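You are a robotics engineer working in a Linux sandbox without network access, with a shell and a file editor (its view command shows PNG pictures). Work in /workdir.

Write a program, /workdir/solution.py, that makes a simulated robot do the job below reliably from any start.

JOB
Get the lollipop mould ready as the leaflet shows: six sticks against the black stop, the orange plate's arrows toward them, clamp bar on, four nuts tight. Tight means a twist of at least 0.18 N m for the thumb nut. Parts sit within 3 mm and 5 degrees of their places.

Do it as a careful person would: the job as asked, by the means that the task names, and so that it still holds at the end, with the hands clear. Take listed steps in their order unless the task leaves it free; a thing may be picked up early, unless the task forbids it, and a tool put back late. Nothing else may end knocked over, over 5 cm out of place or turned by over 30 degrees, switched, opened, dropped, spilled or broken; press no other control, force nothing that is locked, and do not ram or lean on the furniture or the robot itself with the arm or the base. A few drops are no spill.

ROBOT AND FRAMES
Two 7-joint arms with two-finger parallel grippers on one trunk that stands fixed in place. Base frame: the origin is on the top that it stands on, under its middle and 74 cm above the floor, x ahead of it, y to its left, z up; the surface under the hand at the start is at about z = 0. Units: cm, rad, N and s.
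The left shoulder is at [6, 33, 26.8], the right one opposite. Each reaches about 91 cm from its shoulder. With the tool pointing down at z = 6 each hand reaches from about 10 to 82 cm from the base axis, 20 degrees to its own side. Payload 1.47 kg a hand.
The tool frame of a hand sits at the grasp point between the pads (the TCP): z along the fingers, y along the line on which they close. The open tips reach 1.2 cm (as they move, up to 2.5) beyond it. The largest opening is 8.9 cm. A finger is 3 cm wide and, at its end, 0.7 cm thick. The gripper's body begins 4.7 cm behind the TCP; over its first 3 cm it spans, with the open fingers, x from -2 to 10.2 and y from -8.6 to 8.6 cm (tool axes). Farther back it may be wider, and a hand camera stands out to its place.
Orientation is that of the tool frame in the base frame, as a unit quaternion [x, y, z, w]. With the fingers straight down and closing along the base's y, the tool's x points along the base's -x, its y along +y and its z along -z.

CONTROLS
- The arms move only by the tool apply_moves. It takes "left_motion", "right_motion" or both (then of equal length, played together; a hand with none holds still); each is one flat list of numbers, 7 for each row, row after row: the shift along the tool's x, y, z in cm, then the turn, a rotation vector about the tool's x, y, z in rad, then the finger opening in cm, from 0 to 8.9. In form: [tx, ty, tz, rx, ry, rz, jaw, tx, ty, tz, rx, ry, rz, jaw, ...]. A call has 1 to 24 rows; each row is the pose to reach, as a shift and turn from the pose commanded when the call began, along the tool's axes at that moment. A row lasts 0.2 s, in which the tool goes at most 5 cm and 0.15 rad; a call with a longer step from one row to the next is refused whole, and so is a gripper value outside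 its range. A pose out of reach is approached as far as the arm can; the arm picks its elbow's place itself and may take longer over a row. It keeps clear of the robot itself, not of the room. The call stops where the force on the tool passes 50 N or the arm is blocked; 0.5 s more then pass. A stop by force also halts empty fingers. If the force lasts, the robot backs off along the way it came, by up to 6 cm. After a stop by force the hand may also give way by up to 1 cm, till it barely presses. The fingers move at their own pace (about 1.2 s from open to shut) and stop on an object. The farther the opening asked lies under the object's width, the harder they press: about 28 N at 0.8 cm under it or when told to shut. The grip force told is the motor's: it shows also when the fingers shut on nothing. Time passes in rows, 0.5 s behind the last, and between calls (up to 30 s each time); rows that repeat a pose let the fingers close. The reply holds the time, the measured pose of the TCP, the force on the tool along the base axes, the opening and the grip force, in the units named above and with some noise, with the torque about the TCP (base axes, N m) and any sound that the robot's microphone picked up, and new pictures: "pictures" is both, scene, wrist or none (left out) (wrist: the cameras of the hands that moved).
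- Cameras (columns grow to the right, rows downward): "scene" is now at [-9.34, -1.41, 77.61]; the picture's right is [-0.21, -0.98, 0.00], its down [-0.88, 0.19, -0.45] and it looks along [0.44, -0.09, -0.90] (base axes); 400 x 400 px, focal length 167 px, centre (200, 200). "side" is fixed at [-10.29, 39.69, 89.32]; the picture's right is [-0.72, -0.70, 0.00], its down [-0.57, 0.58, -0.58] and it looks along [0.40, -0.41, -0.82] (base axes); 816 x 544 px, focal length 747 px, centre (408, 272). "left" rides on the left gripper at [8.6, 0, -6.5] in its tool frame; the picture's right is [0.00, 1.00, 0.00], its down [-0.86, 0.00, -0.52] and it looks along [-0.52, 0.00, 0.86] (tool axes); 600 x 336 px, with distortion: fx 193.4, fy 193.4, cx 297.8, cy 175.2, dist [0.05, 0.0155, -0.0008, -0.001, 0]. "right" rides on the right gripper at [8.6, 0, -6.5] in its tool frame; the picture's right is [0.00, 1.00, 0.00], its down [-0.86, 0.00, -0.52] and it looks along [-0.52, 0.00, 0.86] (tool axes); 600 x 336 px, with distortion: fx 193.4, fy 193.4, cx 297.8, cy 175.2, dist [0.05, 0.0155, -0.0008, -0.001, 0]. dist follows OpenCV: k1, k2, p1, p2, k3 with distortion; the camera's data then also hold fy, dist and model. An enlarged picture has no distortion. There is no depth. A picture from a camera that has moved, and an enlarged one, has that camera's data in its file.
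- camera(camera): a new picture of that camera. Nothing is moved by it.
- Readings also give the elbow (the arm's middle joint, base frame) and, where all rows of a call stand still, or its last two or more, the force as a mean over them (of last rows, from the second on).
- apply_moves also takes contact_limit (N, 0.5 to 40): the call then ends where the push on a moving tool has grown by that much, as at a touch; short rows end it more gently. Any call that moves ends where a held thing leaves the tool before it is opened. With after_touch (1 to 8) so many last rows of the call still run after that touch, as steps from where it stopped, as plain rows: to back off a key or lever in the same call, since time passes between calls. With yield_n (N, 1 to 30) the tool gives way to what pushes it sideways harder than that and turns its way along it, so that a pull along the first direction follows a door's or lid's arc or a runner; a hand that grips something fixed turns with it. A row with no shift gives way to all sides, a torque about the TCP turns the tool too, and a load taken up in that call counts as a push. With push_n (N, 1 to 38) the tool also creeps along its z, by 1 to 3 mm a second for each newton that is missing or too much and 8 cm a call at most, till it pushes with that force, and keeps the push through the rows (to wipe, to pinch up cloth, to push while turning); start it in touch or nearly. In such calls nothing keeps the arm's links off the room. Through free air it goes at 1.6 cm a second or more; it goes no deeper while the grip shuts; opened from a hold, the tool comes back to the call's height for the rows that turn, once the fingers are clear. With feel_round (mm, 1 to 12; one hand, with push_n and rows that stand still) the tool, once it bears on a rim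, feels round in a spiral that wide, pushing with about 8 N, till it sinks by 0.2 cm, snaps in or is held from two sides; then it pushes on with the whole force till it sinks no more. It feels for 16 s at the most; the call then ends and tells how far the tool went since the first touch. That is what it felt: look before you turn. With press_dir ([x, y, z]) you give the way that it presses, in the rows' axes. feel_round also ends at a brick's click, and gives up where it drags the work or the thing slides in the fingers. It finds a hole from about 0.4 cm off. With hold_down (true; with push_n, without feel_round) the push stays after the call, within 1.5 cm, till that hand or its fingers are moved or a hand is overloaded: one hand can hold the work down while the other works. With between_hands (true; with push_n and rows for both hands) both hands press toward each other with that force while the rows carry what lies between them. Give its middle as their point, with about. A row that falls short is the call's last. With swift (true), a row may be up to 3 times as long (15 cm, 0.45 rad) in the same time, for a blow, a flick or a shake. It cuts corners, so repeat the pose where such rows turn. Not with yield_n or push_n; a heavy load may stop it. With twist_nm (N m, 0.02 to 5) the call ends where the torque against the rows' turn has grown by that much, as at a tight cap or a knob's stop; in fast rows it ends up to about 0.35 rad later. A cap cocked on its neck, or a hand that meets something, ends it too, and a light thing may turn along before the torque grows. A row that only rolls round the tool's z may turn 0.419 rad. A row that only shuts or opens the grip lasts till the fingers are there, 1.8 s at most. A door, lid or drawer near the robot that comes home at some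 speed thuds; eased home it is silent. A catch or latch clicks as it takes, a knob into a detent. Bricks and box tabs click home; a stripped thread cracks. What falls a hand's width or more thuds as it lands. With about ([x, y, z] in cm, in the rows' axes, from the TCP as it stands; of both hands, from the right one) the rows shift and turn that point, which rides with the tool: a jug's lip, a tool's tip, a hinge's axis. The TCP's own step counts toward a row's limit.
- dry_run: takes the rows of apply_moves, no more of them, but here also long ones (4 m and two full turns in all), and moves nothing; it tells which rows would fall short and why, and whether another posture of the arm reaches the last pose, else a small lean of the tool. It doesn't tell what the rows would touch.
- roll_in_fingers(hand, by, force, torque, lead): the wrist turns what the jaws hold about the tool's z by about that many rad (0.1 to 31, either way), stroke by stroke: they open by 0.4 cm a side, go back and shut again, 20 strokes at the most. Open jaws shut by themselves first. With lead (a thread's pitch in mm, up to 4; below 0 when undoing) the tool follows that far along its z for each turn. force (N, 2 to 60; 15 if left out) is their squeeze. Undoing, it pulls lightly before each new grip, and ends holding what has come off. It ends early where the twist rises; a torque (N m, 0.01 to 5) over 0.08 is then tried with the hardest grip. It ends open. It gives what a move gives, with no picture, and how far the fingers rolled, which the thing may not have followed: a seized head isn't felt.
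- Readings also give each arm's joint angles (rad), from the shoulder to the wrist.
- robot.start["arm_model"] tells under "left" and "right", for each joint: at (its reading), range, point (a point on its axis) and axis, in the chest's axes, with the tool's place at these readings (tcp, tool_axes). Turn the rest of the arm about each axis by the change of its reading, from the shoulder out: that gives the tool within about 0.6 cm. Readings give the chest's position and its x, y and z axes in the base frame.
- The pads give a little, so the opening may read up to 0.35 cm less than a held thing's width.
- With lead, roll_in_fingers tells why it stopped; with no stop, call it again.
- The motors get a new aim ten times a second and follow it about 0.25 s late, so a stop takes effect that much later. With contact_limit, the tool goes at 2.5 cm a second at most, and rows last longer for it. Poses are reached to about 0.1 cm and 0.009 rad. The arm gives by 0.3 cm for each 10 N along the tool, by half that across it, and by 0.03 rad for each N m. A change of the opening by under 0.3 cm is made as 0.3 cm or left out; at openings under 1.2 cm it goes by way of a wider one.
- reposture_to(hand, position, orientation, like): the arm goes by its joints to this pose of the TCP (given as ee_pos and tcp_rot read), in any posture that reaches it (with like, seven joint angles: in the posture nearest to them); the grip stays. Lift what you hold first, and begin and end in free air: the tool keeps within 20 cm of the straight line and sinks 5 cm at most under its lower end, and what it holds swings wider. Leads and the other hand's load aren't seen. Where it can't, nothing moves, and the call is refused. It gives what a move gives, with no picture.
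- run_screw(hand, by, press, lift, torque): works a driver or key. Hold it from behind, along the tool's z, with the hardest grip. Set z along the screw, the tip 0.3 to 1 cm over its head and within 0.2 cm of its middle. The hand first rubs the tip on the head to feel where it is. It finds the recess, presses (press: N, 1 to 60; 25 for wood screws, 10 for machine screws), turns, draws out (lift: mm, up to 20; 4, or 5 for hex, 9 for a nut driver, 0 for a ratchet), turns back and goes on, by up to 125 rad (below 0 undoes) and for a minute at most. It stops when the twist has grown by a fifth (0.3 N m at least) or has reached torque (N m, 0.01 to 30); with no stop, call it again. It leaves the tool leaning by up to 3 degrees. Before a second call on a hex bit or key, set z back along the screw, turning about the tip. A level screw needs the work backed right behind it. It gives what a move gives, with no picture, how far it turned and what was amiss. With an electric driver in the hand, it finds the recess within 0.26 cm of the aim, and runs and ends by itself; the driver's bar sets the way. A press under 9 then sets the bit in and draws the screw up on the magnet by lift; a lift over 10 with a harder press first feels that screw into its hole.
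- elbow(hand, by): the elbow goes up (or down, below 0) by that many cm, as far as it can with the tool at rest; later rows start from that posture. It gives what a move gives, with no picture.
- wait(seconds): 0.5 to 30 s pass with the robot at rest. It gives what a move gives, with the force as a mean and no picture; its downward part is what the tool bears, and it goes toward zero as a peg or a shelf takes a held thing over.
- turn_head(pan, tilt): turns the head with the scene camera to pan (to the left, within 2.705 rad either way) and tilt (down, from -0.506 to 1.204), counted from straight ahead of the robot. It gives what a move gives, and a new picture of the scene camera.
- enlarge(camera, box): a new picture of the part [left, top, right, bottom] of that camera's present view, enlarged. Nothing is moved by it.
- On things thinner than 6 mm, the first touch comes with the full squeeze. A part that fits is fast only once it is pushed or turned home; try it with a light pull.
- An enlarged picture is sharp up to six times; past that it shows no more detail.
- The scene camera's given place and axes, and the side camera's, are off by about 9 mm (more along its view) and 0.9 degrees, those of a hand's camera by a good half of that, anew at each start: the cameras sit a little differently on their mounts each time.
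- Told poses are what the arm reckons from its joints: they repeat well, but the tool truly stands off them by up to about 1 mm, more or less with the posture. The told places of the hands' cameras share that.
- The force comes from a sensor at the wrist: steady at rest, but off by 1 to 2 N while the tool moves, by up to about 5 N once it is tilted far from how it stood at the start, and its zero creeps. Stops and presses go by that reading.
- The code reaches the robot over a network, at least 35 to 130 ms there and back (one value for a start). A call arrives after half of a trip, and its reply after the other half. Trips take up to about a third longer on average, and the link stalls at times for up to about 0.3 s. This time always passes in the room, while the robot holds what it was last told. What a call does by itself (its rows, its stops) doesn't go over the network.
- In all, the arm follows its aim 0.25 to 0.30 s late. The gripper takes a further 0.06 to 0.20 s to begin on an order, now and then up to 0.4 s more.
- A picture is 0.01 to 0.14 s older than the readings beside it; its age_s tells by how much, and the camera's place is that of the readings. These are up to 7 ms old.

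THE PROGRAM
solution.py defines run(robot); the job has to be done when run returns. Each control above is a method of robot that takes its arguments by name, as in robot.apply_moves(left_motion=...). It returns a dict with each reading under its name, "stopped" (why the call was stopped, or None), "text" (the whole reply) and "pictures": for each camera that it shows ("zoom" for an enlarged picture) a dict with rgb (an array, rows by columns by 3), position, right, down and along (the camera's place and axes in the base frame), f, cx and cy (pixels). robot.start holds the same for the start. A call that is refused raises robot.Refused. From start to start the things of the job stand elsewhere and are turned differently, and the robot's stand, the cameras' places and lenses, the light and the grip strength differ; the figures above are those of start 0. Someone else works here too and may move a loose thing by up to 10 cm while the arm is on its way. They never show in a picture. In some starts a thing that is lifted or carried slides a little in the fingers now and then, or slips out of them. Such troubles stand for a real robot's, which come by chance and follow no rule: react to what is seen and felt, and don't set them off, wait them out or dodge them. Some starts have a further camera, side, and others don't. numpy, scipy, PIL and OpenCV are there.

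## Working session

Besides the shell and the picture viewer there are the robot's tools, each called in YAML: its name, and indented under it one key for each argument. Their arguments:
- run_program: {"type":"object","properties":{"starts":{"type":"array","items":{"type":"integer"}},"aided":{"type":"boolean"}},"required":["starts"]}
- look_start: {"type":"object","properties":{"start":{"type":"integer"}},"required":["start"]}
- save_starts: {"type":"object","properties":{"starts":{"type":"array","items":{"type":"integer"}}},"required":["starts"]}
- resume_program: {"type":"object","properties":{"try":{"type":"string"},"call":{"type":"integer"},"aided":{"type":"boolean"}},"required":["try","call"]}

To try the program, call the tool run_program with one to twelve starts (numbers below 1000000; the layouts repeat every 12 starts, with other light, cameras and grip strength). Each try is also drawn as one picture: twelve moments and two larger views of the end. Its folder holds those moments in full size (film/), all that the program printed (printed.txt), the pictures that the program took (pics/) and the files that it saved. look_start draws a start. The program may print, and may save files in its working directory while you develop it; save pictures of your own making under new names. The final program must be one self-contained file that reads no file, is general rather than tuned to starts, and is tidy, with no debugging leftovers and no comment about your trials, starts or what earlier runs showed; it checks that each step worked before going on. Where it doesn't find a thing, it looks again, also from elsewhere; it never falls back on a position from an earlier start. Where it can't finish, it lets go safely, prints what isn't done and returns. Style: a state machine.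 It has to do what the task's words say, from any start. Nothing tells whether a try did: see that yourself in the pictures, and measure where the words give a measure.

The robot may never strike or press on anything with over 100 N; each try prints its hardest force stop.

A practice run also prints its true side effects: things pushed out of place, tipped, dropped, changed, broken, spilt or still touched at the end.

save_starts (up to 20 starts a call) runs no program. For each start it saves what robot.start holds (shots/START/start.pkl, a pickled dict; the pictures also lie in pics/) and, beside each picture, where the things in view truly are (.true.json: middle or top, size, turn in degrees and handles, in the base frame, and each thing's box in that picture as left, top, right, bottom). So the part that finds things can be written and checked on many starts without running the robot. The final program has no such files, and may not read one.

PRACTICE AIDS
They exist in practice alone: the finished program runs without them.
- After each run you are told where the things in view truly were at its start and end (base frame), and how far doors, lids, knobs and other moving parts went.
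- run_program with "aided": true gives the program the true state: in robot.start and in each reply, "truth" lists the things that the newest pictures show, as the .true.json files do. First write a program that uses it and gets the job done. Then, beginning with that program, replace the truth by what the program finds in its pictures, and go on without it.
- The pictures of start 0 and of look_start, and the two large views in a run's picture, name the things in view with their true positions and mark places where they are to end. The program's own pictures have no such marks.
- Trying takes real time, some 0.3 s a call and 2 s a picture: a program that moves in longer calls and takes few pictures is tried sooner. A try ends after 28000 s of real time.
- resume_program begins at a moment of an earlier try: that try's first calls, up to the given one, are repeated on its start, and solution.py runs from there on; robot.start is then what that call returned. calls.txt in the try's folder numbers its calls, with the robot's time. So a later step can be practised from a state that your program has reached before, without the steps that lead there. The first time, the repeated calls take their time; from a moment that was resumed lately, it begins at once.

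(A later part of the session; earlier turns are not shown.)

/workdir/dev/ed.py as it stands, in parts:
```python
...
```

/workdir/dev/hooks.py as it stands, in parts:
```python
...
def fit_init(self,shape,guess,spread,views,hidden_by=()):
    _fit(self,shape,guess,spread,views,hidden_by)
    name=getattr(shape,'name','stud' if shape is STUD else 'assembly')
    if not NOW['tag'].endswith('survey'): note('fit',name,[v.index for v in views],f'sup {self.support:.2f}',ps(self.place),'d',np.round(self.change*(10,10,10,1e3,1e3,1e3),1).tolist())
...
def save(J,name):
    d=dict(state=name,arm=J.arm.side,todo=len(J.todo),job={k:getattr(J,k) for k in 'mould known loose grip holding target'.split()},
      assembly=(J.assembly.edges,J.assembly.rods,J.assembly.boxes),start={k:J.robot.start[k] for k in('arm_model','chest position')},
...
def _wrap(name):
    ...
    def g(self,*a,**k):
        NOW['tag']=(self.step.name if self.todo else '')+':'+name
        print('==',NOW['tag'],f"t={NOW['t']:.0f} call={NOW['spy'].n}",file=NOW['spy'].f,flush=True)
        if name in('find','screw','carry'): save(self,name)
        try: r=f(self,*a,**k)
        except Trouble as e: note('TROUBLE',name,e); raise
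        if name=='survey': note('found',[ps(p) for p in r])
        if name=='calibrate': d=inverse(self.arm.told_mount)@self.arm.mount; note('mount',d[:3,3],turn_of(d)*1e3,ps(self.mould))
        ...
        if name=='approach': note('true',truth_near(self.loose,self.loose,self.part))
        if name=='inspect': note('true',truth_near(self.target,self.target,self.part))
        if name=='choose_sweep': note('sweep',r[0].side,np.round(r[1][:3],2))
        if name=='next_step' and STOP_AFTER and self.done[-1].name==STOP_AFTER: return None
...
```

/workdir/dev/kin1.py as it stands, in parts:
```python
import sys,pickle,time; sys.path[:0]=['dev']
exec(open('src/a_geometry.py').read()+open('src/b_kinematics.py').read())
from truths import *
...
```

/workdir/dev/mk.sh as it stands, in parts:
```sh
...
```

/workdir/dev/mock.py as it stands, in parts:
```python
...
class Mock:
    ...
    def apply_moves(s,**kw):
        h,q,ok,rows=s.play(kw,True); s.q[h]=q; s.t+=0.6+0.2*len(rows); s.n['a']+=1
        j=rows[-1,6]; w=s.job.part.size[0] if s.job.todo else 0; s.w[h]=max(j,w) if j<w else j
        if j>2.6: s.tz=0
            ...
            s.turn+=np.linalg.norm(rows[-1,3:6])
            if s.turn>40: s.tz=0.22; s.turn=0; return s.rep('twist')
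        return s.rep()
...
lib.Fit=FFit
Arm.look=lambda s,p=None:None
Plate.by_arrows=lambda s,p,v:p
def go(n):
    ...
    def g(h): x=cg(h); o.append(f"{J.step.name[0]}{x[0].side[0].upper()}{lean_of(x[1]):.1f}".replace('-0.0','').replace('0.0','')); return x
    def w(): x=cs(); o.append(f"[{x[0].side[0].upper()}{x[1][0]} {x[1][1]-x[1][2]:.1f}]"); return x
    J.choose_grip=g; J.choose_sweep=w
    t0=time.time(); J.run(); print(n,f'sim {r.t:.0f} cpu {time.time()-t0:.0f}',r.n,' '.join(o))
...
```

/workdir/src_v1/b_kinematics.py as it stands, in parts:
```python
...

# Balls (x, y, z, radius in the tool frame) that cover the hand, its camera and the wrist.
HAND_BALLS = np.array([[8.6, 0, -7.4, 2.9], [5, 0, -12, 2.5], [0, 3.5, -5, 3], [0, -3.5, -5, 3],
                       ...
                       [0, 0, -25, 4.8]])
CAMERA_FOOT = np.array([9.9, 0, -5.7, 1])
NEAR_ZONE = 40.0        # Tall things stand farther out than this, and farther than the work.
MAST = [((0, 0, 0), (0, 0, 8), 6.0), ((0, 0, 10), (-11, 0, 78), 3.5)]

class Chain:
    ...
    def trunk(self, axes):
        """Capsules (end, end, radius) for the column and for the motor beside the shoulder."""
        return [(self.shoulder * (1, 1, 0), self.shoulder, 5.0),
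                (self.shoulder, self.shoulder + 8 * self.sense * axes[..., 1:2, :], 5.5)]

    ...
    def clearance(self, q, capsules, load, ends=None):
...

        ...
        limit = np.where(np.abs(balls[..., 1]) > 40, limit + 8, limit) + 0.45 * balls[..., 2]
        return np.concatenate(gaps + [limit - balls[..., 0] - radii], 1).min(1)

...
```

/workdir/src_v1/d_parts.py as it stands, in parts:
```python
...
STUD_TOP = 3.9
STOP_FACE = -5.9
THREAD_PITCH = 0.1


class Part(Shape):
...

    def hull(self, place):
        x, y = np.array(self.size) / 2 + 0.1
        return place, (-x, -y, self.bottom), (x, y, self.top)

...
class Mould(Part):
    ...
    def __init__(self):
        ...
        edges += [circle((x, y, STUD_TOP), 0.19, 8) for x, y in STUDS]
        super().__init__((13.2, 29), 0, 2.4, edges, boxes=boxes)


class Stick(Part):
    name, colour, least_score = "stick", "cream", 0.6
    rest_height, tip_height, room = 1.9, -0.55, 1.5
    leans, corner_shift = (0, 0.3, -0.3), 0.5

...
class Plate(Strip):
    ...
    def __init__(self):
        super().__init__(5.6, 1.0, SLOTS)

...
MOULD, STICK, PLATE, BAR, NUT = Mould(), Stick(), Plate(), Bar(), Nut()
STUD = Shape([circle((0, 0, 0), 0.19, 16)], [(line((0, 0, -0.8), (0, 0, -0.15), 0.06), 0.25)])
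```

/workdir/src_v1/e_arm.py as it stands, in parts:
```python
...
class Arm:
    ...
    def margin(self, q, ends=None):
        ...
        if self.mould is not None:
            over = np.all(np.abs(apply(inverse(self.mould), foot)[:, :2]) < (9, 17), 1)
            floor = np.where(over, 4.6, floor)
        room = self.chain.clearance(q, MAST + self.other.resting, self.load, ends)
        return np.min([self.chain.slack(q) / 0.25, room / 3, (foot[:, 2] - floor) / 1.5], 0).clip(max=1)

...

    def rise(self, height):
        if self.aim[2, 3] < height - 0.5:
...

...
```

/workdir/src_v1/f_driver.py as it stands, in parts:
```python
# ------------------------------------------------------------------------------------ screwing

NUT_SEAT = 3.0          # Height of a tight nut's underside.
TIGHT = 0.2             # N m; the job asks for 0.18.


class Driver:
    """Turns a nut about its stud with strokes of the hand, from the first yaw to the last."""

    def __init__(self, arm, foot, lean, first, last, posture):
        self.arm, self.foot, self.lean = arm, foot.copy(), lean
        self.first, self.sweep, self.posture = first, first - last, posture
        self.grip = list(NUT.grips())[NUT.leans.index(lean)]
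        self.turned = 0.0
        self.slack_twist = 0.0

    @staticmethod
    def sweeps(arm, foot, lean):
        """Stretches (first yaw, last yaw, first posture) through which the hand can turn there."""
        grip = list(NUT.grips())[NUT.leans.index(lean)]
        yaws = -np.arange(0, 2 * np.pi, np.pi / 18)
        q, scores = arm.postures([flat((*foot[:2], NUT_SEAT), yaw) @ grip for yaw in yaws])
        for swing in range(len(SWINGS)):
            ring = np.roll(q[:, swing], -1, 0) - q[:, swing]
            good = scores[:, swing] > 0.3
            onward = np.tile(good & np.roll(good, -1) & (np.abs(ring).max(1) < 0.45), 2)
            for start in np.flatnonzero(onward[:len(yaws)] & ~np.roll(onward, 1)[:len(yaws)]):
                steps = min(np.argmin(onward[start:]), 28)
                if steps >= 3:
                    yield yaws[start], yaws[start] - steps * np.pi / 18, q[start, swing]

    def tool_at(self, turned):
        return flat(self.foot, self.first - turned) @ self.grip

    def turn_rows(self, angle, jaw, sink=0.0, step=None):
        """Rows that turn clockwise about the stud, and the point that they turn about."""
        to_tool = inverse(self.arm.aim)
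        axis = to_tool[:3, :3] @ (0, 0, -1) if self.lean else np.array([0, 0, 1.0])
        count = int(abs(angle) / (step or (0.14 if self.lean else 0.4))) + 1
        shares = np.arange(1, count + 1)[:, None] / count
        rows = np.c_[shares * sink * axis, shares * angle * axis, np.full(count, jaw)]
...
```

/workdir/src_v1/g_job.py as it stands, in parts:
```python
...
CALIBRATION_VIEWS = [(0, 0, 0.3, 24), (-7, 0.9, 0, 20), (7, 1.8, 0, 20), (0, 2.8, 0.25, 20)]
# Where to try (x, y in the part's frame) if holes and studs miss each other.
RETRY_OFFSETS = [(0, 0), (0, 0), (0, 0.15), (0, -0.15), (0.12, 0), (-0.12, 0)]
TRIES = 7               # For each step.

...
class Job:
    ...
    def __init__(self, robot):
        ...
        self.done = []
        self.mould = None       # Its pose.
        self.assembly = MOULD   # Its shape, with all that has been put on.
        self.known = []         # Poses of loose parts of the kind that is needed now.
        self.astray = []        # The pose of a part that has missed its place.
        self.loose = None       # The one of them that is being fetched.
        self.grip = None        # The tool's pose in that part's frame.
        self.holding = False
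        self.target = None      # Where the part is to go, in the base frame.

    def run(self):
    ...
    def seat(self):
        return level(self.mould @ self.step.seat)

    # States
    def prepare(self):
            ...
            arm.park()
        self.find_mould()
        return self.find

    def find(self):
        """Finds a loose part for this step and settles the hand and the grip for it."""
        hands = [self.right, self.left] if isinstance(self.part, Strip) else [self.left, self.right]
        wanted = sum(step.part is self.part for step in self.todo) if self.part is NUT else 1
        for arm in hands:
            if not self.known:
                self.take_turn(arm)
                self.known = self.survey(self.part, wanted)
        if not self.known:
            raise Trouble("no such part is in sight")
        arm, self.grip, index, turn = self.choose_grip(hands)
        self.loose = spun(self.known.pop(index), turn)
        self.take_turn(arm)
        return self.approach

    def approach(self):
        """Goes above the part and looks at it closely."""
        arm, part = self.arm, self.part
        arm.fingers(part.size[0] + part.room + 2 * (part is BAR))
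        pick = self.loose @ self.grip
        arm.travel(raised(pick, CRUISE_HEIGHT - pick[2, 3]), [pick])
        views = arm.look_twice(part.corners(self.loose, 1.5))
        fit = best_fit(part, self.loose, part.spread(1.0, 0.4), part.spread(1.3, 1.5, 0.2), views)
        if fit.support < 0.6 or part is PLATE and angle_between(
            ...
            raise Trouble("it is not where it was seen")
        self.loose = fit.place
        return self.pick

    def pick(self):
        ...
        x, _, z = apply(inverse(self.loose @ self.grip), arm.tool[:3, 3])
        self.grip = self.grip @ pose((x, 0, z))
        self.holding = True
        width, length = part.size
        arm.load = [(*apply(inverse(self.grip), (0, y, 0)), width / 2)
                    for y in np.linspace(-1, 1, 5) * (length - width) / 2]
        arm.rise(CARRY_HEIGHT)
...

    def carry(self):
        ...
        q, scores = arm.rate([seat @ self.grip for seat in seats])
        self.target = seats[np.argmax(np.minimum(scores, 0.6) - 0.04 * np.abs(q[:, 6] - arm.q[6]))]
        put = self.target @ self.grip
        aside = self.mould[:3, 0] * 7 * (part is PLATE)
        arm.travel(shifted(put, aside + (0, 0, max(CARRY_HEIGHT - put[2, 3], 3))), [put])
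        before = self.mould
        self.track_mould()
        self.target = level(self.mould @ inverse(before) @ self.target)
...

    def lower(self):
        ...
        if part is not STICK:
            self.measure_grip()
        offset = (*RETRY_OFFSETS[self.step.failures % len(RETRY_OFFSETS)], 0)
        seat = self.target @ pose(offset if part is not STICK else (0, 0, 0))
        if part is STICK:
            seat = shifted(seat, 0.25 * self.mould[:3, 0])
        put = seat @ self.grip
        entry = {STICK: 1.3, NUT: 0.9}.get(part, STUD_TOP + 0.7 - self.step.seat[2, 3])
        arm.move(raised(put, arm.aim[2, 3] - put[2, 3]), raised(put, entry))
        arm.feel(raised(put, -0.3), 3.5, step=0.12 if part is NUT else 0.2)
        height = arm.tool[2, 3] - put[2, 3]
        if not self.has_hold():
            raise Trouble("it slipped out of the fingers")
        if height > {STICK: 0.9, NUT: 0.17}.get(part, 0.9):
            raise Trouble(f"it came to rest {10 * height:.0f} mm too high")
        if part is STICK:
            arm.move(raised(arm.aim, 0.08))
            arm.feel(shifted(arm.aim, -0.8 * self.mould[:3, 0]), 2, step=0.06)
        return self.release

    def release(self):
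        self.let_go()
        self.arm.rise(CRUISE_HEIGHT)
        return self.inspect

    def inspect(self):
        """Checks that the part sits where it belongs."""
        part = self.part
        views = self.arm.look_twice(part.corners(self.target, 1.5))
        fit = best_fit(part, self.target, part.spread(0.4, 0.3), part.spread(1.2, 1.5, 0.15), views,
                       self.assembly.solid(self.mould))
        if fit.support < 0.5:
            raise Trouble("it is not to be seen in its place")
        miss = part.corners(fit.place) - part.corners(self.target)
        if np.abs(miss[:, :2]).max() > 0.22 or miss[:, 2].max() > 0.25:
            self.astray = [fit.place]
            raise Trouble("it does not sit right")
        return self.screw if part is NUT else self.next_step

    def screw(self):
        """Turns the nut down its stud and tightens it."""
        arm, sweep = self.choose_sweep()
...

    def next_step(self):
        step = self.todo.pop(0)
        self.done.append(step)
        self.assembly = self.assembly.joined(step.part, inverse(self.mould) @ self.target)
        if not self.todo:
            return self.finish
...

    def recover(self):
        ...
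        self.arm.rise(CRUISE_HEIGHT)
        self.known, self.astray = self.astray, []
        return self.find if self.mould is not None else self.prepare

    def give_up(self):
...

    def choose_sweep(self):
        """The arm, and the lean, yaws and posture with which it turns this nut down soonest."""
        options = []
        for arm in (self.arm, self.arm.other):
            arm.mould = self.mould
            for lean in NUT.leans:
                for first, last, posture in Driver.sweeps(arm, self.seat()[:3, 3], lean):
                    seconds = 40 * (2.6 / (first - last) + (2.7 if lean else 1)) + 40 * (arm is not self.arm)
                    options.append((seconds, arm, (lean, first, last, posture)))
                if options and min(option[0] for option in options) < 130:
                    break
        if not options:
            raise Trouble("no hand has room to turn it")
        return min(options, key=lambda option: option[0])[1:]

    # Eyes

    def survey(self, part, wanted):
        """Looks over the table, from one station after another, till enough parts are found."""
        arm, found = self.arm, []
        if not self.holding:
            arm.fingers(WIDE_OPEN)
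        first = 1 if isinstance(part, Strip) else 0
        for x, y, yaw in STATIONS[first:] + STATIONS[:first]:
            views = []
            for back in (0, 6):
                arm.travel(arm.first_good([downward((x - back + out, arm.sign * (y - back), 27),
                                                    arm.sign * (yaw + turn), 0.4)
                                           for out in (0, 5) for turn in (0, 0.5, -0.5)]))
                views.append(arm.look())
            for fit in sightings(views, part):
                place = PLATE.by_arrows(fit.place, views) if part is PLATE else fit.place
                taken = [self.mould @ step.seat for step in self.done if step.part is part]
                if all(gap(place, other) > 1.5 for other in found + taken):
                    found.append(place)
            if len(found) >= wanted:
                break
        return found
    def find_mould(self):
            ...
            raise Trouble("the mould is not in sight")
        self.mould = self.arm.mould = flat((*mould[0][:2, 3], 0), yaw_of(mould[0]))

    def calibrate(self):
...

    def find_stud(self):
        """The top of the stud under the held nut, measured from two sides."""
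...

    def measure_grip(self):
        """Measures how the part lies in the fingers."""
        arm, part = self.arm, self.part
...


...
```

```bash
cd /workdir/dev; python3 - <<'E'
from ed import *
f='b_kinematics.py'
between(f,'# Balls (x, y, z','CAMERA_FOOT','''# Balls (x, y, z, radius in the tool frame) that cover the hand, its camera and the wrist, with
# the room that the robot's own guard keeps round them.
HAND_BALLS = np.array([[0, 0, -0.7, 4.4], [0, 4.5, -4.6, 2.9], [0, -4.5, -4.6, 2.9],
                       [9.1, 0, -8.6, 2.9], [2.7, 0, -9.8, 4], [-1.5, 0, -16.5, 5.3],
                       [0, 0, -15.7, 6.1], [0, 0, -24, 5.3]])
GUARD_ROOM = 1.5
''')
sub(f,"MAST = [((0, 0, 0), (0, 0, 8), 6.0), ((0, 0, 10), (-11, 0, 78), 3.5)]","MAST = [((0, 0, 0), (0, 0, 4.5), 4.5), ((0, 0, 10), (-11, 0, 78), 2.5)]")
sub(f,"self.shoulder, 5.0),\n","self.shoulder, 6.0),\n")
sub(f,"axes[..., 1:2, :], 5.5)]","axes[..., 1:2, :], 6.3)]")
sub(f,"limit - balls[..., 0] - radii]","limit - balls[..., 0] - radii + GUARD_ROOM]")

f='e_arm.py'
sub(f,"room / 3, (foot","room / 2, (foot")
sub(f,'''    def rise(self, height):''','''    def wiggle(self, radius, force):
        """Presses down while it goes round a small circle, so that a hole can find its stud."""
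        middle = self.aim
        circle_ = [shifted(middle, (radius * np.cos(angle), radius * np.sin(angle), 0))
                   for angle in np.linspace(0, 3 * np.pi, 14)]
        self.send(self.rows(circle_ + [middle], self.jaw), push_n=force,
                  press_dir=(-middle[2, :3]).tolist())
        self.aim = raised(middle, self.tool[2, 3] - middle[2, 3])

    def rise(self, height):''')
s=open('../src/e_arm.py').read().replace('circle_','ring'); open('../src/e_arm.py','w').write(s)

f='d_parts.py'
sub(f,'''STUD = Shape([circle((0, 0, 0), 0.19, 16)], [(line((0, 0, -0.8), (0, 0, -0.15), 0.06), 0.25)])\n''','')
sub(f,'''        super().__init__((13.2, 29), 0, 2.4, edges, boxes=boxes)
''','''        super().__init__((13.2, 29), 0, 2.4, edges, boxes=boxes)

    def grips(self):
        """It is taken across the block that holds the cavities."""
        for side in self.sides:
            yield downward((3.9, 0, 1.3 + fingertip(BLOCK_WIDTH)), np.pi / 2 + side)
''')
sub(f,"STOP_FACE = -5.9\n","STOP_FACE = -5.9\nBLOCK_WIDTH = 5.6\n")
sub(f,"super().__init__(5.6, 1.0, SLOTS)","super().__init__(BLOCK_WIDTH, 1.0, SLOTS)")
sub(f,'''    def hull(self, place):
        x, y = np.array(self.size) / 2 + 0.1
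''','''    def covers(self, place, points, spare=0.0):
        """Which points lie over or under the part."""
        return np.all(np.abs(apply(inverse(place), points)[..., :2]) < np.array(self.size) / 2 + spare, -1)

    def hull(self, place, spare=0.1):
        x, y = np.array(self.size) / 2 + spare
''')
sub('e_arm.py','''            over = np.all(np.abs(apply(inverse(self.mould), foot)[:, :2]) < (9, 17), 1)
            floor = np.where(over, 4.6, floor)
''','''            floor = np.where(MOULD.covers(self.mould, foot, 2.5), 4.6, floor)
''')

open('../src/f_driver.py','w').write('''
# ------------------------------------------------------------------------------------ screwing

NUT_SEAT = 3.0          # Height of a tight nut's underside.
TIGHT = 0.21            # N m; the job asks for 0.18.
NUT_GRIP = next(NUT.grips())


class Driver:
    """Turns a nut about its stud with strokes of the hand that all start at the same yaw."""

    def __init__(self, arm, foot, first, sweep):
        self.arm, self.foot, self.first, self.sweep = arm, foot.copy(), first, sweep
        self.turned = 0.0
        self.idle_twist = 0.0

    @staticmethod
    def sweeps(arm, foot):
        """Stretches (first yaw, angle, first posture) through which the hand can turn there."""
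        step = np.pi / 18
        yaws = -np.arange(0, 2 * np.pi, step)
        q, scores = arm.postures([flat((*foot[:2], NUT_SEAT), yaw) @ NUT_GRIP for yaw in yaws])
        for swing in range(len(SWINGS)):
            jump = np.abs(np.roll(q[:, swing], -1, 0) - q[:, swing]).max(1)
            good = scores[:, swing] > 0.2
            onward = np.tile(good & np.roll(good, -1) & (jump < 0.45), 2)
            for start in np.flatnonzero((onward & ~np.roll(onward, 1))[:len(yaws)]):
                steps = min(np.argmin(onward[start:]), 28)
                if steps >= 2:
                    yield yaws[start], steps * step, q[start, swing]

    def tool_at(self, turned):
        return flat(self.foot, self.first - turned) @ NUT_GRIP

    def twist(self):
        """The torque with which the nut resists."""
        return self.arm.torque[2] - self.idle_twist

    def angle(self):
        """How far the hand is into its stroke."""
        middle = self.sweep / 2
        return middle + wrap(yaw_of(self.tool_at(middle)) - yaw_of(self.arm.tool))

    def roll(self, angle, step, sink=0.0, **options):
        """Turns the hand clockwise about its own axis."""
        count = int(abs(angle) / step) + 1
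        rows = [(0, 0, share * sink, 0, 0, share * angle, self.arm.jaw)
                for share in np.arange(1, count + 1) / count]
        return self.arm.send(np.ravel(rows).tolist(), **options)

    def regrip(self):
        """Opens, goes back to the start of the stroke and shuts on the nut again."""
        arm, start = self.arm, self.tool_at(0)
        arm.fingers(NUT.size[0] + 1.0)
        if self.angle() > 0.05:
            self.roll(-self.angle(), 0.4)
        if gap(arm.aim, start) > 0.05 or angle_between(arm.aim, start) > 0.02:
            arm.move(start)
        self.idle_twist = arm.torque[2]
        arm.fingers(NUT.size[0] - 0.9)
        if abs(arm.width - NUT.size[0]) > 0.3:
            raise Trouble("the fingers did not find the nut on its stud")

    def stroke(self, angle, step, torque):
        """Turns the held nut on; tells whether it resisted with that torque."""
        if self.angle() > self.sweep - 0.15:
            self.regrip()
        before = self.angle()
        angle = min(angle, self.sweep - before)
        lead = THREAD_PITCH / (2 * np.pi) * (self.foot[2] > NUT_SEAT)
        stopped = self.roll(angle, step, lead * angle, twist_nm=max(0.02, torque - self.twist()))
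        if stopped and "torque" not in stopped:
            raise Trouble("the hand was stopped while turning")
        self.turned += self.angle() - before
        self.foot[2] -= lead * (self.angle() - before)
        return bool(stopped)

    def run_down(self):
        arm = self.arm
        arm.move(raised(self.tool_at(0), 4), raised(self.tool_at(0), 1.6))
        if arm.feel(self.tool_at(0), 5, step=0.3):
            raise Trouble("the fingers met something on the way down")
        while not arm.in_reach([self.tool_at(turned) for turned in np.linspace(0, self.sweep, 16)]):
            self.sweep *= 0.8
            if self.sweep < 0.25:
                raise Trouble("the hand has no room to turn it")
        self.regrip()
        while not self.stroke(self.sweep, 0.4, 0.1):
            if self.turned > 9 * 2 * np.pi:
                raise Trouble("it does not take its thread")

    def tighten(self):
        """Turns the nut till it resists with the torque asked for, and then with some more."""
        if not any(self.stroke(0.5, 0.05, TIGHT) for _ in range(8)):
            raise Trouble("it does not get tight")
        any(self.stroke(0.5, 0.05, TIGHT + 0.06) for _ in range(2))
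        self.arm.fingers(NUT.size[0] + 1.0)
''')

f='g_job.py'
between(f,"# Where to try (x, y","TRIES = 7",'''# Circles on which a part that rests on its studs is moved round till its holes find them.
WIGGLES = (0.08, 0.15, 0.22, 0.3, 0.4, 0.15)
# How far a stud has to stand from an arm's base and from the mast for a hand to turn its nut.
BASE_ROOM, MAST_ROOM = 14.0, 10.5
''')
sub(f,'''        self.mould = None       # Its pose.
''','''        self.mould = None       # Its pose.
        self.slid = False       # Whether it has been slid to make room.
''')
sub(f,'''        self.holding = False
        self.target''','''        self.holding = False
        self.threaded = False   # Whether it is a nut that has been turned on its stud.
        self.target''')
sub(f,'''        self.find_mould()
        return self.find

''','''        self.find_mould()
        return self.make_room

    def make_room(self):
        """Slides the mould a little if a stud stands too near to the robot for a hand."""
        if self.slid or self.room_round(self.mould) > 0:
            return self.find
        goal = self.roomier_place()
        arm, grip = max(((arm, grip) for arm in (self.arm, self.arm.other) for grip in MOULD.grips()),
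                        key=lambda way: min(0.5, *way[0].rate([self.mould @ way[1], goal @ way[1]])[1]))
        self.take_turn(arm)
        arm.fingers(BLOCK_WIDTH + 1.2)
        arm.travel(raised(self.mould @ grip, 8), [self.mould @ grip, goal @ grip])
        self.track_mould()
        arm.move(raised(self.mould @ grip, 8), raised(self.mould @ grip, 2))
        if arm.feel(self.mould @ grip, 5, step=0.3):
            raise Trouble("the fingers met something on the way down to the mould")
        arm.fingers(BLOCK_WIDTH - 0.9)
        arm.feel(goal @ grip, 20, step=0.25)
        self.mould, self.slid = level(arm.tool @ inverse(grip)), True
        arm.fingers(BLOCK_WIDTH + 1.2)
        arm.rise(CRUISE_HEIGHT)
        self.track_mould()
        return self.find

''')
sub(f,'''        self.grip = self.grip @ pose((x, 0, z))
        self.holding = True
''','''        self.grip = self.grip @ pose((x, 0, z))
        if arm.feel(raised(arm.aim, 1.5), 7, step=0.5):
            raise Trouble("it does not come up with the fingers")
        self.holding = True
''')
between(f,'''        before = self.mould
''','''    def next_step(self):''','''        self.measure_grip()
        before = self.mould
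        self.track_mould()
        self.target = level(self.mould @ inverse(before) @ self.target)
        return self.carry if gap(before, self.mould) > 2 else self.lower

    def lower(self):
        """Lowers the part till it rests; a stick is then slid against the stop."""
        arm, part = self.arm, self.part
        put = shifted(self.target, 0.25 * self.mould[:3, 0] * (part is STICK)) @ self.grip
        entry = 1.3 if part is STICK else STUD_TOP + 0.6 - self.step.seat[2, 3]
        arm.move(raised(put, arm.aim[2, 3] - put[2, 3]), raised(put, entry))
        arm.feel(raised(put, -0.3), 3, step=0.12 if part is NUT else 0.2)
        allowed = {STICK: 0.9, NUT: 0.15}.get(part, 0.3)
        for radius in WIGGLES * (part is not STICK):
            if arm.tool[2, 3] - put[2, 3] > allowed and self.has_hold():
                arm.wiggle(radius, 4)
        height = arm.tool[2, 3] - put[2, 3]
        if not self.has_hold():
            raise Trouble("it slipped out of the fingers")
        if height > (allowed if part is NUT else 0.9):
            raise Trouble(f"it came to rest {10 * height:.0f} mm too high")
        if part is STICK:
            arm.move(raised(arm.aim, 0.08))
            arm.feel(shifted(arm.aim, -0.8 * self.mould[:3, 0]), 2, step=0.06)
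        self.let_go()
        arm.rise(CRUISE_HEIGHT)
        return self.screw if part is NUT else self.inspect

    def screw(self):
        """Turns the nut down its stud and tightens it."""
        arm, first, sweep, posture = self.choose_sweep()
        self.take_turn(arm)
        start = flat(self.seat()[:3, 3], first) @ NUT_GRIP
        arm.fingers(NUT.size[0] + NUT.room)
        arm.travel(raised(start, CRUISE_HEIGHT - start[2, 3]), [start], posture)
        driver = Driver(arm, self.check_place()[:3, 3], first, sweep)
        self.threaded = True
        driver.run_down()
        driver.tighten()
        arm.rise(CRUISE_HEIGHT)
        return self.inspect

    def inspect(self):
        self.check_place(NUT_SEAT if self.part is NUT else None)
        return self.next_step

''')
sub(f,'''        self.done.append(step)
''','''        self.done.append(step)
        self.threaded = False
''')
sub(f,'''            self.known = []
        return self.find
''','''            self.known = []
        return self.make_room
''')
sub(f,'''        self.known, self.astray = self.astray, []
        return self.find if self.mould is not None else self.prepare
''','''        if self.threaded:
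            return self.screw
        self.known, self.astray = self.astray, []
        return self.make_room if self.mould is not None else self.prepare
''')
between(f,'''    def choose_sweep(self):''','''    # Eyes''','''    def choose_sweep(self):
        """The arm, and its stretch of yaws, with which this nut is turned down soonest."""
        self.arm.other.mould = self.mould
        options = [(arm, *sweep) for arm in (self.arm, self.arm.other)
                   for sweep in Driver.sweeps(arm, self.seat()[:3, 3])]
        if not options:
            raise Trouble("no hand has room to turn it")
        return min(options, key=lambda option: 2.6 / option[2] + (option[0] is not self.arm))

    def room_round(self, mould):
        """How much more room the studs leave than the hands need."""
        studs = apply(mould, np.c_[STUDS, np.zeros(4)])[:, :2]
        return min(np.linalg.norm(studs - place[:2], axis=1).min() - room for place, room in (
            (self.left.chain.shoulder, BASE_ROOM), (self.right.chain.shoulder, BASE_ROOM),
            (np.zeros(2), MAST_ROOM)))

    def roomier_place(self):
        """The nearest place on bare table, 4 cm away at most, with room round the studs."""
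        arm, middle = self.arm, self.mould[:3, 3]
        arm.fingers(WIDE_OPEN)
        arm.travel(arm.first_good([arm.camera_at(middle, 30, yaw_of(self.mould) + turn, 0.4)
                                   for turn in (0, 0.5, -0.5, 1, -1)]))
        view = arm.look(MOULD.corners(self.mould, 8))
        rgb, _, points = view.plan(middle[:2] - 24, middle[:2] + 24, 0, 4)
        taken = (colours(rgb)["any"] > 0.5) & view.shows(points, [MOULD.hull(self.mould, 1)])
        things = points[cv2.erode(taken.astype(np.uint8), np.ones((3, 3))) > 0]
        moves = [(x, y, turn) for x in np.arange(-4, 4.1, 0.5) for y in np.arange(-4, 4.1, 0.5)
                 for turn in np.arange(-0.24, 0.25, 0.06) if np.hypot(x, y) <= 4]
        places = [spun(shifted(self.mould, (x, y, 0)), turn) for x, y, turn in moves]
        merits = [min(self.room_round(place), 1.5) - 0.1 * np.linalg.norm([x, y, 10 * turn])
                  for place, (x, y, turn) in zip(places, moves)]
        for index in np.argsort(merits)[::-1]:
            if not MOULD.covers(places[index], things, 0.8).any():
                return places[index]
        return self.mould

''')
sub(f,'''        self.mould = self.arm.mould = flat((*mould[0][:2, 3], 0), yaw_of(mould[0]))
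''','''        self.slid = self.slid and gap(mould[0], self.mould) < 3
        self.mould = self.arm.mould = flat((*mould[0][:2, 3], 0), yaw_of(mould[0]))
''')
between(f,'''    def find_stud(self):''','''

def run(robot)''','''    def measure_grip(self):
        """Measures how the part lies in the fingers.

        The pads hold it midway between them, so an offset to the side is the camera's.
        """
        arm, part = self.arm, self.part
        guess = arm.tool @ inverse(self.grip)
        views = [arm.look([point for point in part.corners(guess, 0.5)
                           if apply(inverse(arm.tool), point)[0] > -7])]
        if part is STICK:
            fit = Fit(part, guess, (0.2, 0, 0, 0, 0, 0.01), views)
        else:
            fit = best_fit(part, guess, np.minimum(part.spread(0.5, 0.01), (0.2, 0.5, 1, 0, 0, 0.01)),
                           np.minimum(part.spread(1.5, 0.5, 0.15), (0.3, 1.5, 1, 1, 0, 0.02)), views)
        if not self.has_hold():
            raise Trouble("it slipped out of the fingers")
        if fit.support > 0.5:
            grip = inverse(fit.place) @ arm.tool
            arm.mount = shifted(arm.mount, (0, grip[0, 3] * grip[0, 1], 0))
            self.grip = shifted(grip, (-grip[0, 3], 0, 0))

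    def check_place(self, height=None):
        """Makes sure that the part sits where it belongs, and returns its pose."""
        part = self.part
        seat = raised(self.target, 0 if height is None else height - self.target[2, 3])
        views = self.arm.look_twice(part.corners(seat, 1.5))
        fit = best_fit(part, seat, part.spread(0.4, 0.3), part.spread(1.2, 1.5, 0.15), views,
                       self.assembly.solid(self.mould))
        if fit.support < 0.5:
            raise Trouble("it is not to be seen in its place")
        miss = part.corners(fit.place) - part.corners(seat)
        if np.abs(miss[:, :2]).max() > 0.22 or miss[:, 2].max() > 0.25:
            self.astray = [fit.place]
            raise Trouble("it does not sit right")
        return fit.place
''')
E
grep -n "find_stud\|release" hooks.py mock.py | cut -c1-120
```

```text
hooks.py:88:for _n in 'prepare find approach pick carry lower release inspect screw next_step recover give_up finish sur
```

```bash
cd /workdir/dev; python3 - <<'E'
from ed import *
f='g_job.py'
sub(f,'''        arm.travel(raised(start, CRUISE_HEIGHT - start[2, 3]), [start], posture)
        driver = Driver(arm, self.check_place()[:3, 3], first, sweep)
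        self.threaded = True
        driver.run_down()
        driver.tighten()
        arm.rise(CRUISE_HEIGHT)
        return self.inspect
''','''        arm.travel(raised(start, CRUISE_HEIGHT - start[2, 3]), [start], posture)
        self.target[2, 3] = self.seat()[2, 3]
        driver = Driver(arm, self.check_place()[:3, 3], first, sweep)
        driver.take_hold()
        self.threaded = True
        driver.run_down()
        driver.tighten()
        arm.rise(CRUISE_HEIGHT)
        self.target[:3, 3] = *driver.foot[:2], NUT_SEAT
        return self.inspect
''')
sub(f,"        self.check_place(NUT_SEAT if self.part is NUT else None)\n","        self.check_place()\n")
between(f,"    def check_place(self, height=None):","        if fit.support < 0.5:\n            raise Trouble(\"it is not to be seen",'''    def check_place(self):
        """Makes sure that the part sits where it belongs, and returns its pose.

        A part that is down on its studs is in place even if it has dragged the mould a little.
        """
        part, seat = self.part, self.target
        views = self.arm.look_twice(part.corners(seat, 1.5))
        fit = best_fit(part, seat, part.spread(0.4, 0.3), part.spread(1.2, 1.5, 0.15), views,
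                       self.assembly.solid(self.mould))
''')
sub(f,"np.abs(miss[:, :2]).max() > 0.22 or","np.abs(miss[:, :2]).max() > (0.22 if part is STICK else 0.7) or")
sub(f,'''        return level(self.mould @ self.step.seat)
''','''        seat = level(self.mould @ self.step.seat)
        return raised(seat, self.step.seat[2, 3] - seat[2, 3])
''')
sub(f,'''        self.target = seats[np.argmax(np.minimum(scores, 0.6) - 0.04 * np.abs(q[:, 6] - arm.q[6]))]
        put = self.target @ self.grip
''','''        turn = part.turns[np.argmax(np.minimum(scores, 0.6) - 0.04 * np.abs(q[:, 6] - arm.q[6]))]
        put = spun(self.seat(), turn) @ self.grip
''')
sub(f,"        self.target = level(self.mould @ inverse(before) @ self.target)\n","        self.target = spun(self.seat(), turn)\n")
sub(f,'''        self.loose = fit.place
        return self.pick''','''        above_table = fit.place[2, 3] + part.bottom
        self.loose = raised(fit.place, -above_table * (above_table < 0.25))
        return self.pick''')
sub(f,"self.assembly.joined(step.part, inverse(self.mould) @ self.target)","self.assembly.joined(\n            step.part, raised(step.seat, self.target[2, 3] - step.seat[2, 3]))")
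sub(f,'''        for index in np.argsort(merits)[::-1]:
            if not MOULD.covers(places[index], things, 0.8).any():
                return places[index]
        return self.mould
''','''        return next((places[index] for index in np.argsort(merits)[::-1]
                     if not MOULD.covers(places[index], things, 0.8).any()), self.mould)
''')
f='f_driver.py'
sub(f,"    def run_down(self):\n        arm = self.arm\n","    def take_hold(self):\n        arm = self.arm\n")
sub(f,"        self.regrip()\n        while not self.stroke","        self.regrip()\n\n    def run_down(self):\n        while not self.stroke")
s=open('hooks.py').read()
s=s.replace("lower release inspect","lower make_room check_place roomier_place inspect").replace(" find_stud","").replace("if name=='inspect'","if name=='check_place'").replace("'stud' if shape is STUD else 'assembly'","'assembly'").replace("np.round(r[1][:3],2))","np.round(r[1:3],2))").replace("grip holding target","grip holding target slid threaded").replace("if name in('find','screw','carry')","if name in('find','screw','carry','make_room')")
s=s.replace("        if name=='survey':","        if name=='roomier_place': note('room',ps(self.mould),self.room_round(self.mould),'->',ps(r),self.room_round(r))\n        if name=='survey':")
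s=s.replace("        print('==',NOW['tag']","        if name!='make_room': print('==',NOW['tag']")
open('hooks.py','w').write(s)
s=open('mock.py').read()
s=s.replace("""[{x[0].side[0].upper()}{x[1][0]} {x[1][1]-x[1][2]:.1f}]""","""[{x[0].side[0].upper()}{x[2]:.1f}]""")
s=s.replace("if s.turn>40: s.tz=0.22; s.turn=0; return s.rep('twist')","if s.turn>40 or kw['twist_nm']>0.15: s.turn=0; return s.rep('torque')")
s=s.replace("Arm.look=lambda s,p=None:None","""class FView:
    def plan(s,*a): return np.full((8,8,3),(75,100,83),np.uint8),None,np.zeros((8,8,3))+99
    def shows(s,p,b): return np.zeros((8,8),bool)
Arm.look=lambda s,p=None:FView()""")
s=s.replace("    J.choose_grip=g;","""    rp=J.roomier_place
    def rr(): x=rp(); o.append(f"room {J.room_round(J.mould):.1f}->{J.room_round(x):.1f} {(x-J.mould)[:2,3].round(1)} {yaw_of(x)-yaw_of(J.mould):.2f}"); return x
    J.roomier_place=rr
    J.choose_grip=g;""")
s=s.replace("w=s.job.part.size[0] if s.job.todo else 0;","w=s.job.part.size[0] if s.job.todo else 0;")
open('mock.py','w').write(s)
E
(python3 mock.py 0 1 2 3 4 5 > o1.txt 2>&1 &  python3 mock.py 6 7 8 9 10 11 > o2.txt 2>&1; wait); cat o1.txt o2.txt | cut -c1-250
```

```text
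The mould is ready.
0 sim 731 cpu 7 {'r': 34, 'a': 388, 'short': 0} sL sL sL sL sL sL oR cR0.5 nL [L4.9] nL [L3.0] nL [L4.9] nL-0.3 [L4.9]
The mould is ready.
1 sim 709 cpu 7 {'r': 36, 'a': 367, 'short': 1} sL sL sL sL sL sL oR cR0.5 nL [L4.9] nL [L4.9] nL-0.3 [L4.9] nL-0.5 [L4.9]
The mould is ready.
2 sim 718 cpu 7 {'r': 38, 'a': 382, 'short': 0} sL sL sL sL sL sL oR cR0.5 nL [L4.9] nL-0.3 [L3.3] nL-0.3 [L4.9] nL-0.3 [L4.9]
The mould is ready.
3 sim 741 cpu 7 {'r': 35, 'a': 403, 'short': 0} room -4.2->0.9 [3.  2.5] 0.24 sL sL sL sL sL sL oR cR nL [L4.9] nL [L3.3] nL-0.3 [L4.9] nL-0.3 [L3.8]
The mould is ready.
4 sim 734 cpu 7 {'r': 35, 'a': 388, 'short': 4} room -2.9->1.7 [2. 1.] 0.24 sL sL sL sL sL sL oR cR nL [L4.9] nL [L3.8] nL [L4.9] nL-0.3 [L4.9]
The mould is ready.
5 sim 723 cpu 7 {'r': 35, 'a': 394, 'short': 0} sL sL sL sL sL sL oR cR0.5 nL [L4.9] nL-0.3 [L3.1] nL-0.3 [L4.9] nL-0.3 [L3.8]
The mould is ready.
6 sim 710 cpu 7 {'r': 34, 'a': 369, 'short': 2} sL sL sL sL sL sL oR cR0.5 nL [L4.9] nL [L4.9] nL-0.3 [L4.9] nL-0.5 [L4.9]
The mould is ready.
7 sim 712 cpu 7 {'r': 37, 'a': 370, 'short': 2} sL sL sL sL sL sL oR cR nL [L4.9] nL [L4.9] nL-0.3 [L4.9] nL-0.3 [L4.9]
The mould is ready.
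8 sim 714 cpu 7 {'r': 34, 'a': 369, 'short': 2} sL sL sL sL sL sL oR cR nL [L4.9] nL-0.3 [L4.9] nL-0.3 [L4.9] nL-0.5 [L4.9]
The mould is ready.
9 sim 706 cpu 7 {'r': 37, 'a': 368, 'short': 2} sL sL sL sL sL sL oR cR nL [L4.9] nL [L4.9] nL-0.3 [L4.9] nL-0.3 [L4.9]
The mould is ready.
10 sim 760 cpu 7 {'r': 38, 'a': 391, 'short': 1} room -1.4->1.6 [ 1.5 -0.5] -0.12 sL sL sL sL sL0.3 sL0.3 oR0.3 cR0.5 nL [L4.9] nL-0.3 [L4.9] nL-0.3 [L4.9] nL-0.5 [R3.8]
The mould is ready.
11 sim 704 cpu 7 {'r': 32, 'a': 370, 'short': 0} sL sL sL sL sL sL oR cR nL [L4.9] nL [L4.9] nL [L4.9] nL-0.5 [L4.9]
```

```bash
cd /workdir; dev/mk.sh t_dev
```

```text
1480 dev/main.py
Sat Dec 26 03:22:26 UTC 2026
```

run_program:
  starts: [24,27,28,34]
  aided: true

```text
start 24: the program ran to its end; ended at 279 s after 239 calls; force stops 0; side effects: none; picture: runs/016_start24/film.png
truly, at the start (base frame, cm): lollipop mould base middle [18.7, -8.5, 2.0], turned -91.0 degrees; lollipop stick middle [32.4, 24.1, 1.9], turned -80.0 degrees; lollipop stick middle [33.0, 20.6, 1.9], turned -80.0 degrees; lollipop stick middle [33.7, 17.0, 1.9], turned -80.0 degrees; lollipop stick middle [34.3, 13.5, 1.9], turned -80.0 degrees; lollipop stick middle [34.9, 9.9, 1.9], turned -80.0 degrees; lollipop stick middle [35.6, 6.4, 1.9], turned -80.0 degrees; mould top plate middle [31.6, -43.6, 1.9], turned -114.0 degrees; clamp bar middle [24.3, -40.3, 1.8], turned -114.0 degrees; thumb nut middle [30.4, 30.5, 0.8], turned -100.0 degrees; thumb nut middle [16.9, 14.9, 0.8], turned -102.0 degrees; thumb nut middle [19.2, 9.8, 0.8], turned -81.0 degrees; thumb nut middle [35.3, -2.0, 0.8], turned -116.0 degrees; mould leaflet middle [52.0, -7.2, 13.3], turned -90.0 degrees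; stick rest middle [34.0, 15.2, 1.1], turned -80.0 degrees; cocoa butter tub middle [63.5, 23.5, 4.8], turned -90.0 degrees
truly, at the end (base frame, cm): lollipop mould base middle [18.7, -8.5, 2.0], turned -91.0 degrees; lollipop stick middle [17.4, -18.4, 2.0], turned -91.0 degrees; lollipop stick middle [17.5, -14.5, 2.0], turned -91.0 degrees; lollipop stick middle [17.6, -10.5, 2.0], turned -91.0 degrees; lollipop stick middle [17.7, -6.5, 2.0], turned -91.0 degrees; lollipop stick middle [16.4, 1.7, 2.4], turned -99.0 degrees; lollipop stick middle [17.8, -2.4, 2.0], turned -91.0 degrees; mould top plate middle [31.6, -43.6, 1.9], turned -114.0 degrees; clamp bar middle [24.3, -40.3, 1.8], turned -114.0 degrees; thumb nut middle [30.4, 30.5, 0.8], turned -100.0 degrees; thumb nut middle [16.9, 14.9, 0.8], turned -102.0 degrees; thumb nut middle [19.2, 9.8, 0.8], turned -81.0 degrees; thumb nut middle [35.3, -2.0, 0.8], turned -116.0 degrees; milk powder tub middle [63.5, -62.0, 4.8], turned -90.0 degrees; plate rest middle [27.9, -42.0, 0.7], turned -114.0 degrees; icing sugar tub middle [63.5, -43.5, 4.8], turned -90.0 degrees
stick 6: it does not sit right
stick 6: the fingers did not get hold of it
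stick 6: the fingers did not get hold of it
Not done: stick 6, orange plate, clamp bar, nut 1, nut 2, nut 3, nut 4
sim 279s real 219s

start 27: the program ran to its end; ended at 772 s after 589 calls; force stops 0; side effects: none; picture: runs/016_start27/film.png
truly, at the start (base frame, cm): lollipop mould base middle [14.6, -11.2, 2.0], turned -92.0 degrees; lollipop stick middle [33.9, 24.5, 1.9], turned -98.0 degrees; lollipop stick middle [33.4, 21.0, 1.9], turned -98.0 degrees; lollipop stick middle [32.8, 17.4, 1.9], turned -98.0 degrees; lollipop stick middle [32.3, 13.8, 1.9], turned -98.0 degrees; lollipop stick middle [31.8, 10.3, 1.9], turned -98.0 degrees; lollipop stick middle [31.3, 6.7, 1.9], turned -98.0 degrees; mould top plate middle [31.3, -45.2, 1.9], turned -82.0 degrees; clamp bar middle [23.3, -46.3, 1.8], turned -82.0 degrees; thumb nut middle [22.8, 28.1, 0.8], turned -113.0 degrees; thumb nut middle [6.0, 11.8, 0.8], turned -51.0 degrees; thumb nut middle [14.7, 9.2, 0.8], turned -101.0 degrees; thumb nut middle [21.6, 9.3, 0.8], turned -98.0 degrees; mould leaflet middle [50.2, -9.6, 13.3], turned -90.0 degrees; stick rest middle [32.6, 15.6, 1.1], turned -98.0 degrees; cocoa butter tub middle [58.5, 23.5, 4.8], turned -90.0 degrees
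truly, at the end (base frame, cm): lollipop mould base middle [17.8, -9.5, 2.0], turned -79.0 degrees; lollipop stick middle [15.1, 0.2, 2.0], turned -79.0 degrees; lollipop stick middle [18.0, -15.5, 2.0], turned -79.0 degrees; lollipop stick middle [18.8, -19.4, 2.0], turned -79.0 degrees; lollipop stick middle [17.2, -11.6, 2.0], turned -79.0 degrees; lollipop stick middle [16.5, -7.7, 2.0], turned -79.0 degrees; lollipop stick middle [15.8, -3.7, 2.0], turned -79.0 degrees; mould top plate middle [21.5, -8.7, 2.5], turned -79.0 degrees; clamp bar middle [13.9, -10.3, 2.6], turned 101.0 degrees; thumb nut middle [22.8, 28.1, 0.8], turned -113.0 degrees; thumb nut middle [0.4, 10.8, 0.8], turned -59.0 degrees; thumb nut middle [16.3, -23.1, 3.7], turned -141.0 degrees; thumb nut middle [19.0, 4.1, 3.7], turned -132.0 degrees; milk powder tub middle [58.5, -62.0, 4.8], turned -90.0 degrees; plate rest middle [27.3, -45.7, 0.7], turned -82.0 degrees; icing sugar tub middle [58.5, -43.5, 4.8], turned -90.0 degrees
nut 3: the fingers did not get hold of it
nut 3: it is not where it was seen
nut 3: it is not where it was seen
Not done: nut 3, nut 4
sim 772s real 903s

start 28: the program ran to its end; ended at 145 s after 113 calls; force stops 0; side effects: none; picture: runs/016_start28/film.png
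truly, at the start (base frame, cm): lollipop mould base middle [19.2, -13.4, 2.0], turned -92.0 degrees; lollipop stick middle [33.6, 25.3, 1.9], turned -79.0 degrees; lollipop stick middle [34.3, 21.8, 1.9], turned -79.0 degrees; lollipop stick middle [35.0, 18.2, 1.9], turned -79.0 degrees; lollipop stick middle [35.7, 14.7, 1.9], turned -79.0 degrees; lollipop stick middle [36.3, 11.2, 1.9], turned -79.0 degrees; lollipop stick middle [37.0, 7.6, 1.9], turned -79.0 degrees; mould top plate middle [30.7, -51.8, 1.9], turned -102.0 degrees; clamp bar middle [22.9, -50.2, 1.8], turned -102.0 degrees; thumb nut middle [17.9, 25.0, 0.8], turned -103.0 degrees; thumb nut middle [14.8, 12.9, 0.8], turned -93.0 degrees; thumb nut middle [20.2, 14.3, 0.8], turned -62.0 degrees; thumb nut middle [36.0, -6.7, 0.8], turned -59.0 degrees; stick rest middle [35.3, 16.4, 1.1], turned -79.0 degrees; mould leaflet middle [55.5, -14.9, 13.3], turned -88.0 degrees; cocoa butter tub middle [63.5, 18.5, 4.8], turned -90.0 degrees
truly, at the end (base frame, cm): lollipop mould base middle [20.5, -12.4, 2.0], turned -82.0 degrees; lollipop stick middle [33.6, 25.4, 1.9], turned -79.0 degrees; lollipop stick middle [20.4, -22.6, 2.3], turned -87.0 degrees; lollipop stick middle [35.0, 18.3, 1.9], turned -79.0 degrees; lollipop stick middle [35.6, 14.8, 1.9], turned -79.0 degrees; lollipop stick middle [36.3, 11.2, 1.9], turned -79.0 degrees; lollipop stick middle [37.0, 7.7, 1.9], turned -79.0 degrees; mould top plate middle [30.7, -51.8, 1.9], turned -102.0 degrees; clamp bar middle [22.9, -50.2, 1.8], turned -102.0 degrees; thumb nut middle [17.9, 25.0, 0.8], turned -103.0 degrees; thumb nut middle [14.8, 12.9, 0.8], turned -93.0 degrees; thumb nut middle [20.2, 14.3, 0.8], turned -62.0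 degrees; thumb nut middle [36.0, -6.7, 0.8], turned -59.0 degrees; plate rest middle [26.8, -51.0, 0.7], turned -102.0 degrees; milk powder tub middle [63.5, -67.0, 4.8], turned -90.0 degrees; icing sugar tub middle [63.5, -48.5, 4.8], turned -90.0 degrees
stick 1: it does not sit right
stick 1: the fingers met something on the way down
stick 1: the fingers did not get hold of it
Not done: stick 1, stick 2, stick 3, stick 4, stick 5, stick 6, orange plate, clamp bar, nut 1, nut 2, nut 3, nut 4
sim 145s real 112s

start 34: the program ran to its end; ended at 518 s after 399 calls; force stops 0; side effects: none; picture: runs/016_start34/film.png
truly, at the start (base frame, cm): lollipop mould base middle [20.1, 14.8, 2.0], turned -96.0 degrees; lollipop stick middle [35.8, 55.6, 1.9], turned -94.0 degrees; lollipop stick middle [35.5, 52.1, 1.9], turned -94.0 degrees; lollipop stick middle [35.3, 48.5, 1.9], turned -94.0 degrees; lollipop stick middle [35.0, 44.9, 1.9], turned -94.0 degrees; lollipop stick middle [34.7, 41.3, 1.9], turned -94.0 degrees; lollipop stick middle [34.5, 37.7, 1.9], turned -94.0 degrees; mould top plate middle [22.1, -18.9, 1.9], turned -91.0 degrees; clamp bar middle [14.1, -18.9, 1.8], turned -91.0 degrees; thumb nut middle [19.0, 48.4, 0.8], turned -72.0 degrees; thumb nut middle [16.7, 35.5, 0.8], turned -68.0 degrees; thumb nut middle [18.9, 42.1, 0.8], turned -109.0 degrees; thumb nut middle [31.7, 25.3, 0.8], turned -88.0 degrees; mould leaflet middle [52.8, 18.1, 13.3], turned -92.0 degrees; icing sugar tub middle [63.5, -18.5, 4.8], turned -90.0 degrees; plate rest middle [18.1, -18.9, 0.7], turned -91.0 degrees
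truly, at the end (base frame, cm): lollipop mould base middle [21.4, 16.1, 2.0], turned -104.0 degrees; lollipop stick middle [21.8, 22.1, 2.0], turned 76.0 degrees; lollipop stick middle [20.8, 18.2, 2.0], turned 76.0 degrees; lollipop stick middle [19.9, 14.3, 2.0], turned -104.0 degrees; lollipop stick middle [19.0, 10.4, 2.0], turned 76.0 degrees; lollipop stick middle [18.1, 6.6, 2.0], turned -104.0 degrees; lollipop stick middle [21.5, 26.5, 2.4], turned 73.0 degrees; mould top plate middle [25.0, 15.2, 2.5], turned -104.0 degrees; clamp bar middle [17.4, 17.1, 3.0], turned 76.0 degrees; thumb nut middle [19.0, 48.4, 0.8], turned -72.0 degrees; thumb nut middle [16.7, 35.5, 0.8], turned -68.0 degrees; thumb nut middle [18.9, 42.1, 0.8], turned -109.0 degrees; thumb nut middle [32.0, 25.3, 0.8], turned -89.0 degrees; stick rest middle [35.1, 45.8, 1.1], turned -94.0 degrees; sprinkles tub middle [63.5, 67.0, 4.8], turned -90.0 degrees; cocoa butter tub middle [63.5, 48.5, 4.8], turned -90.0 degrees
clamp bar: it does not sit right
clamp bar: it does not sit right
clamp bar: it does not sit right
Not done: clamp bar, nut 1, nut 2, nut 3, nut 4
sim 518s real 504s
```

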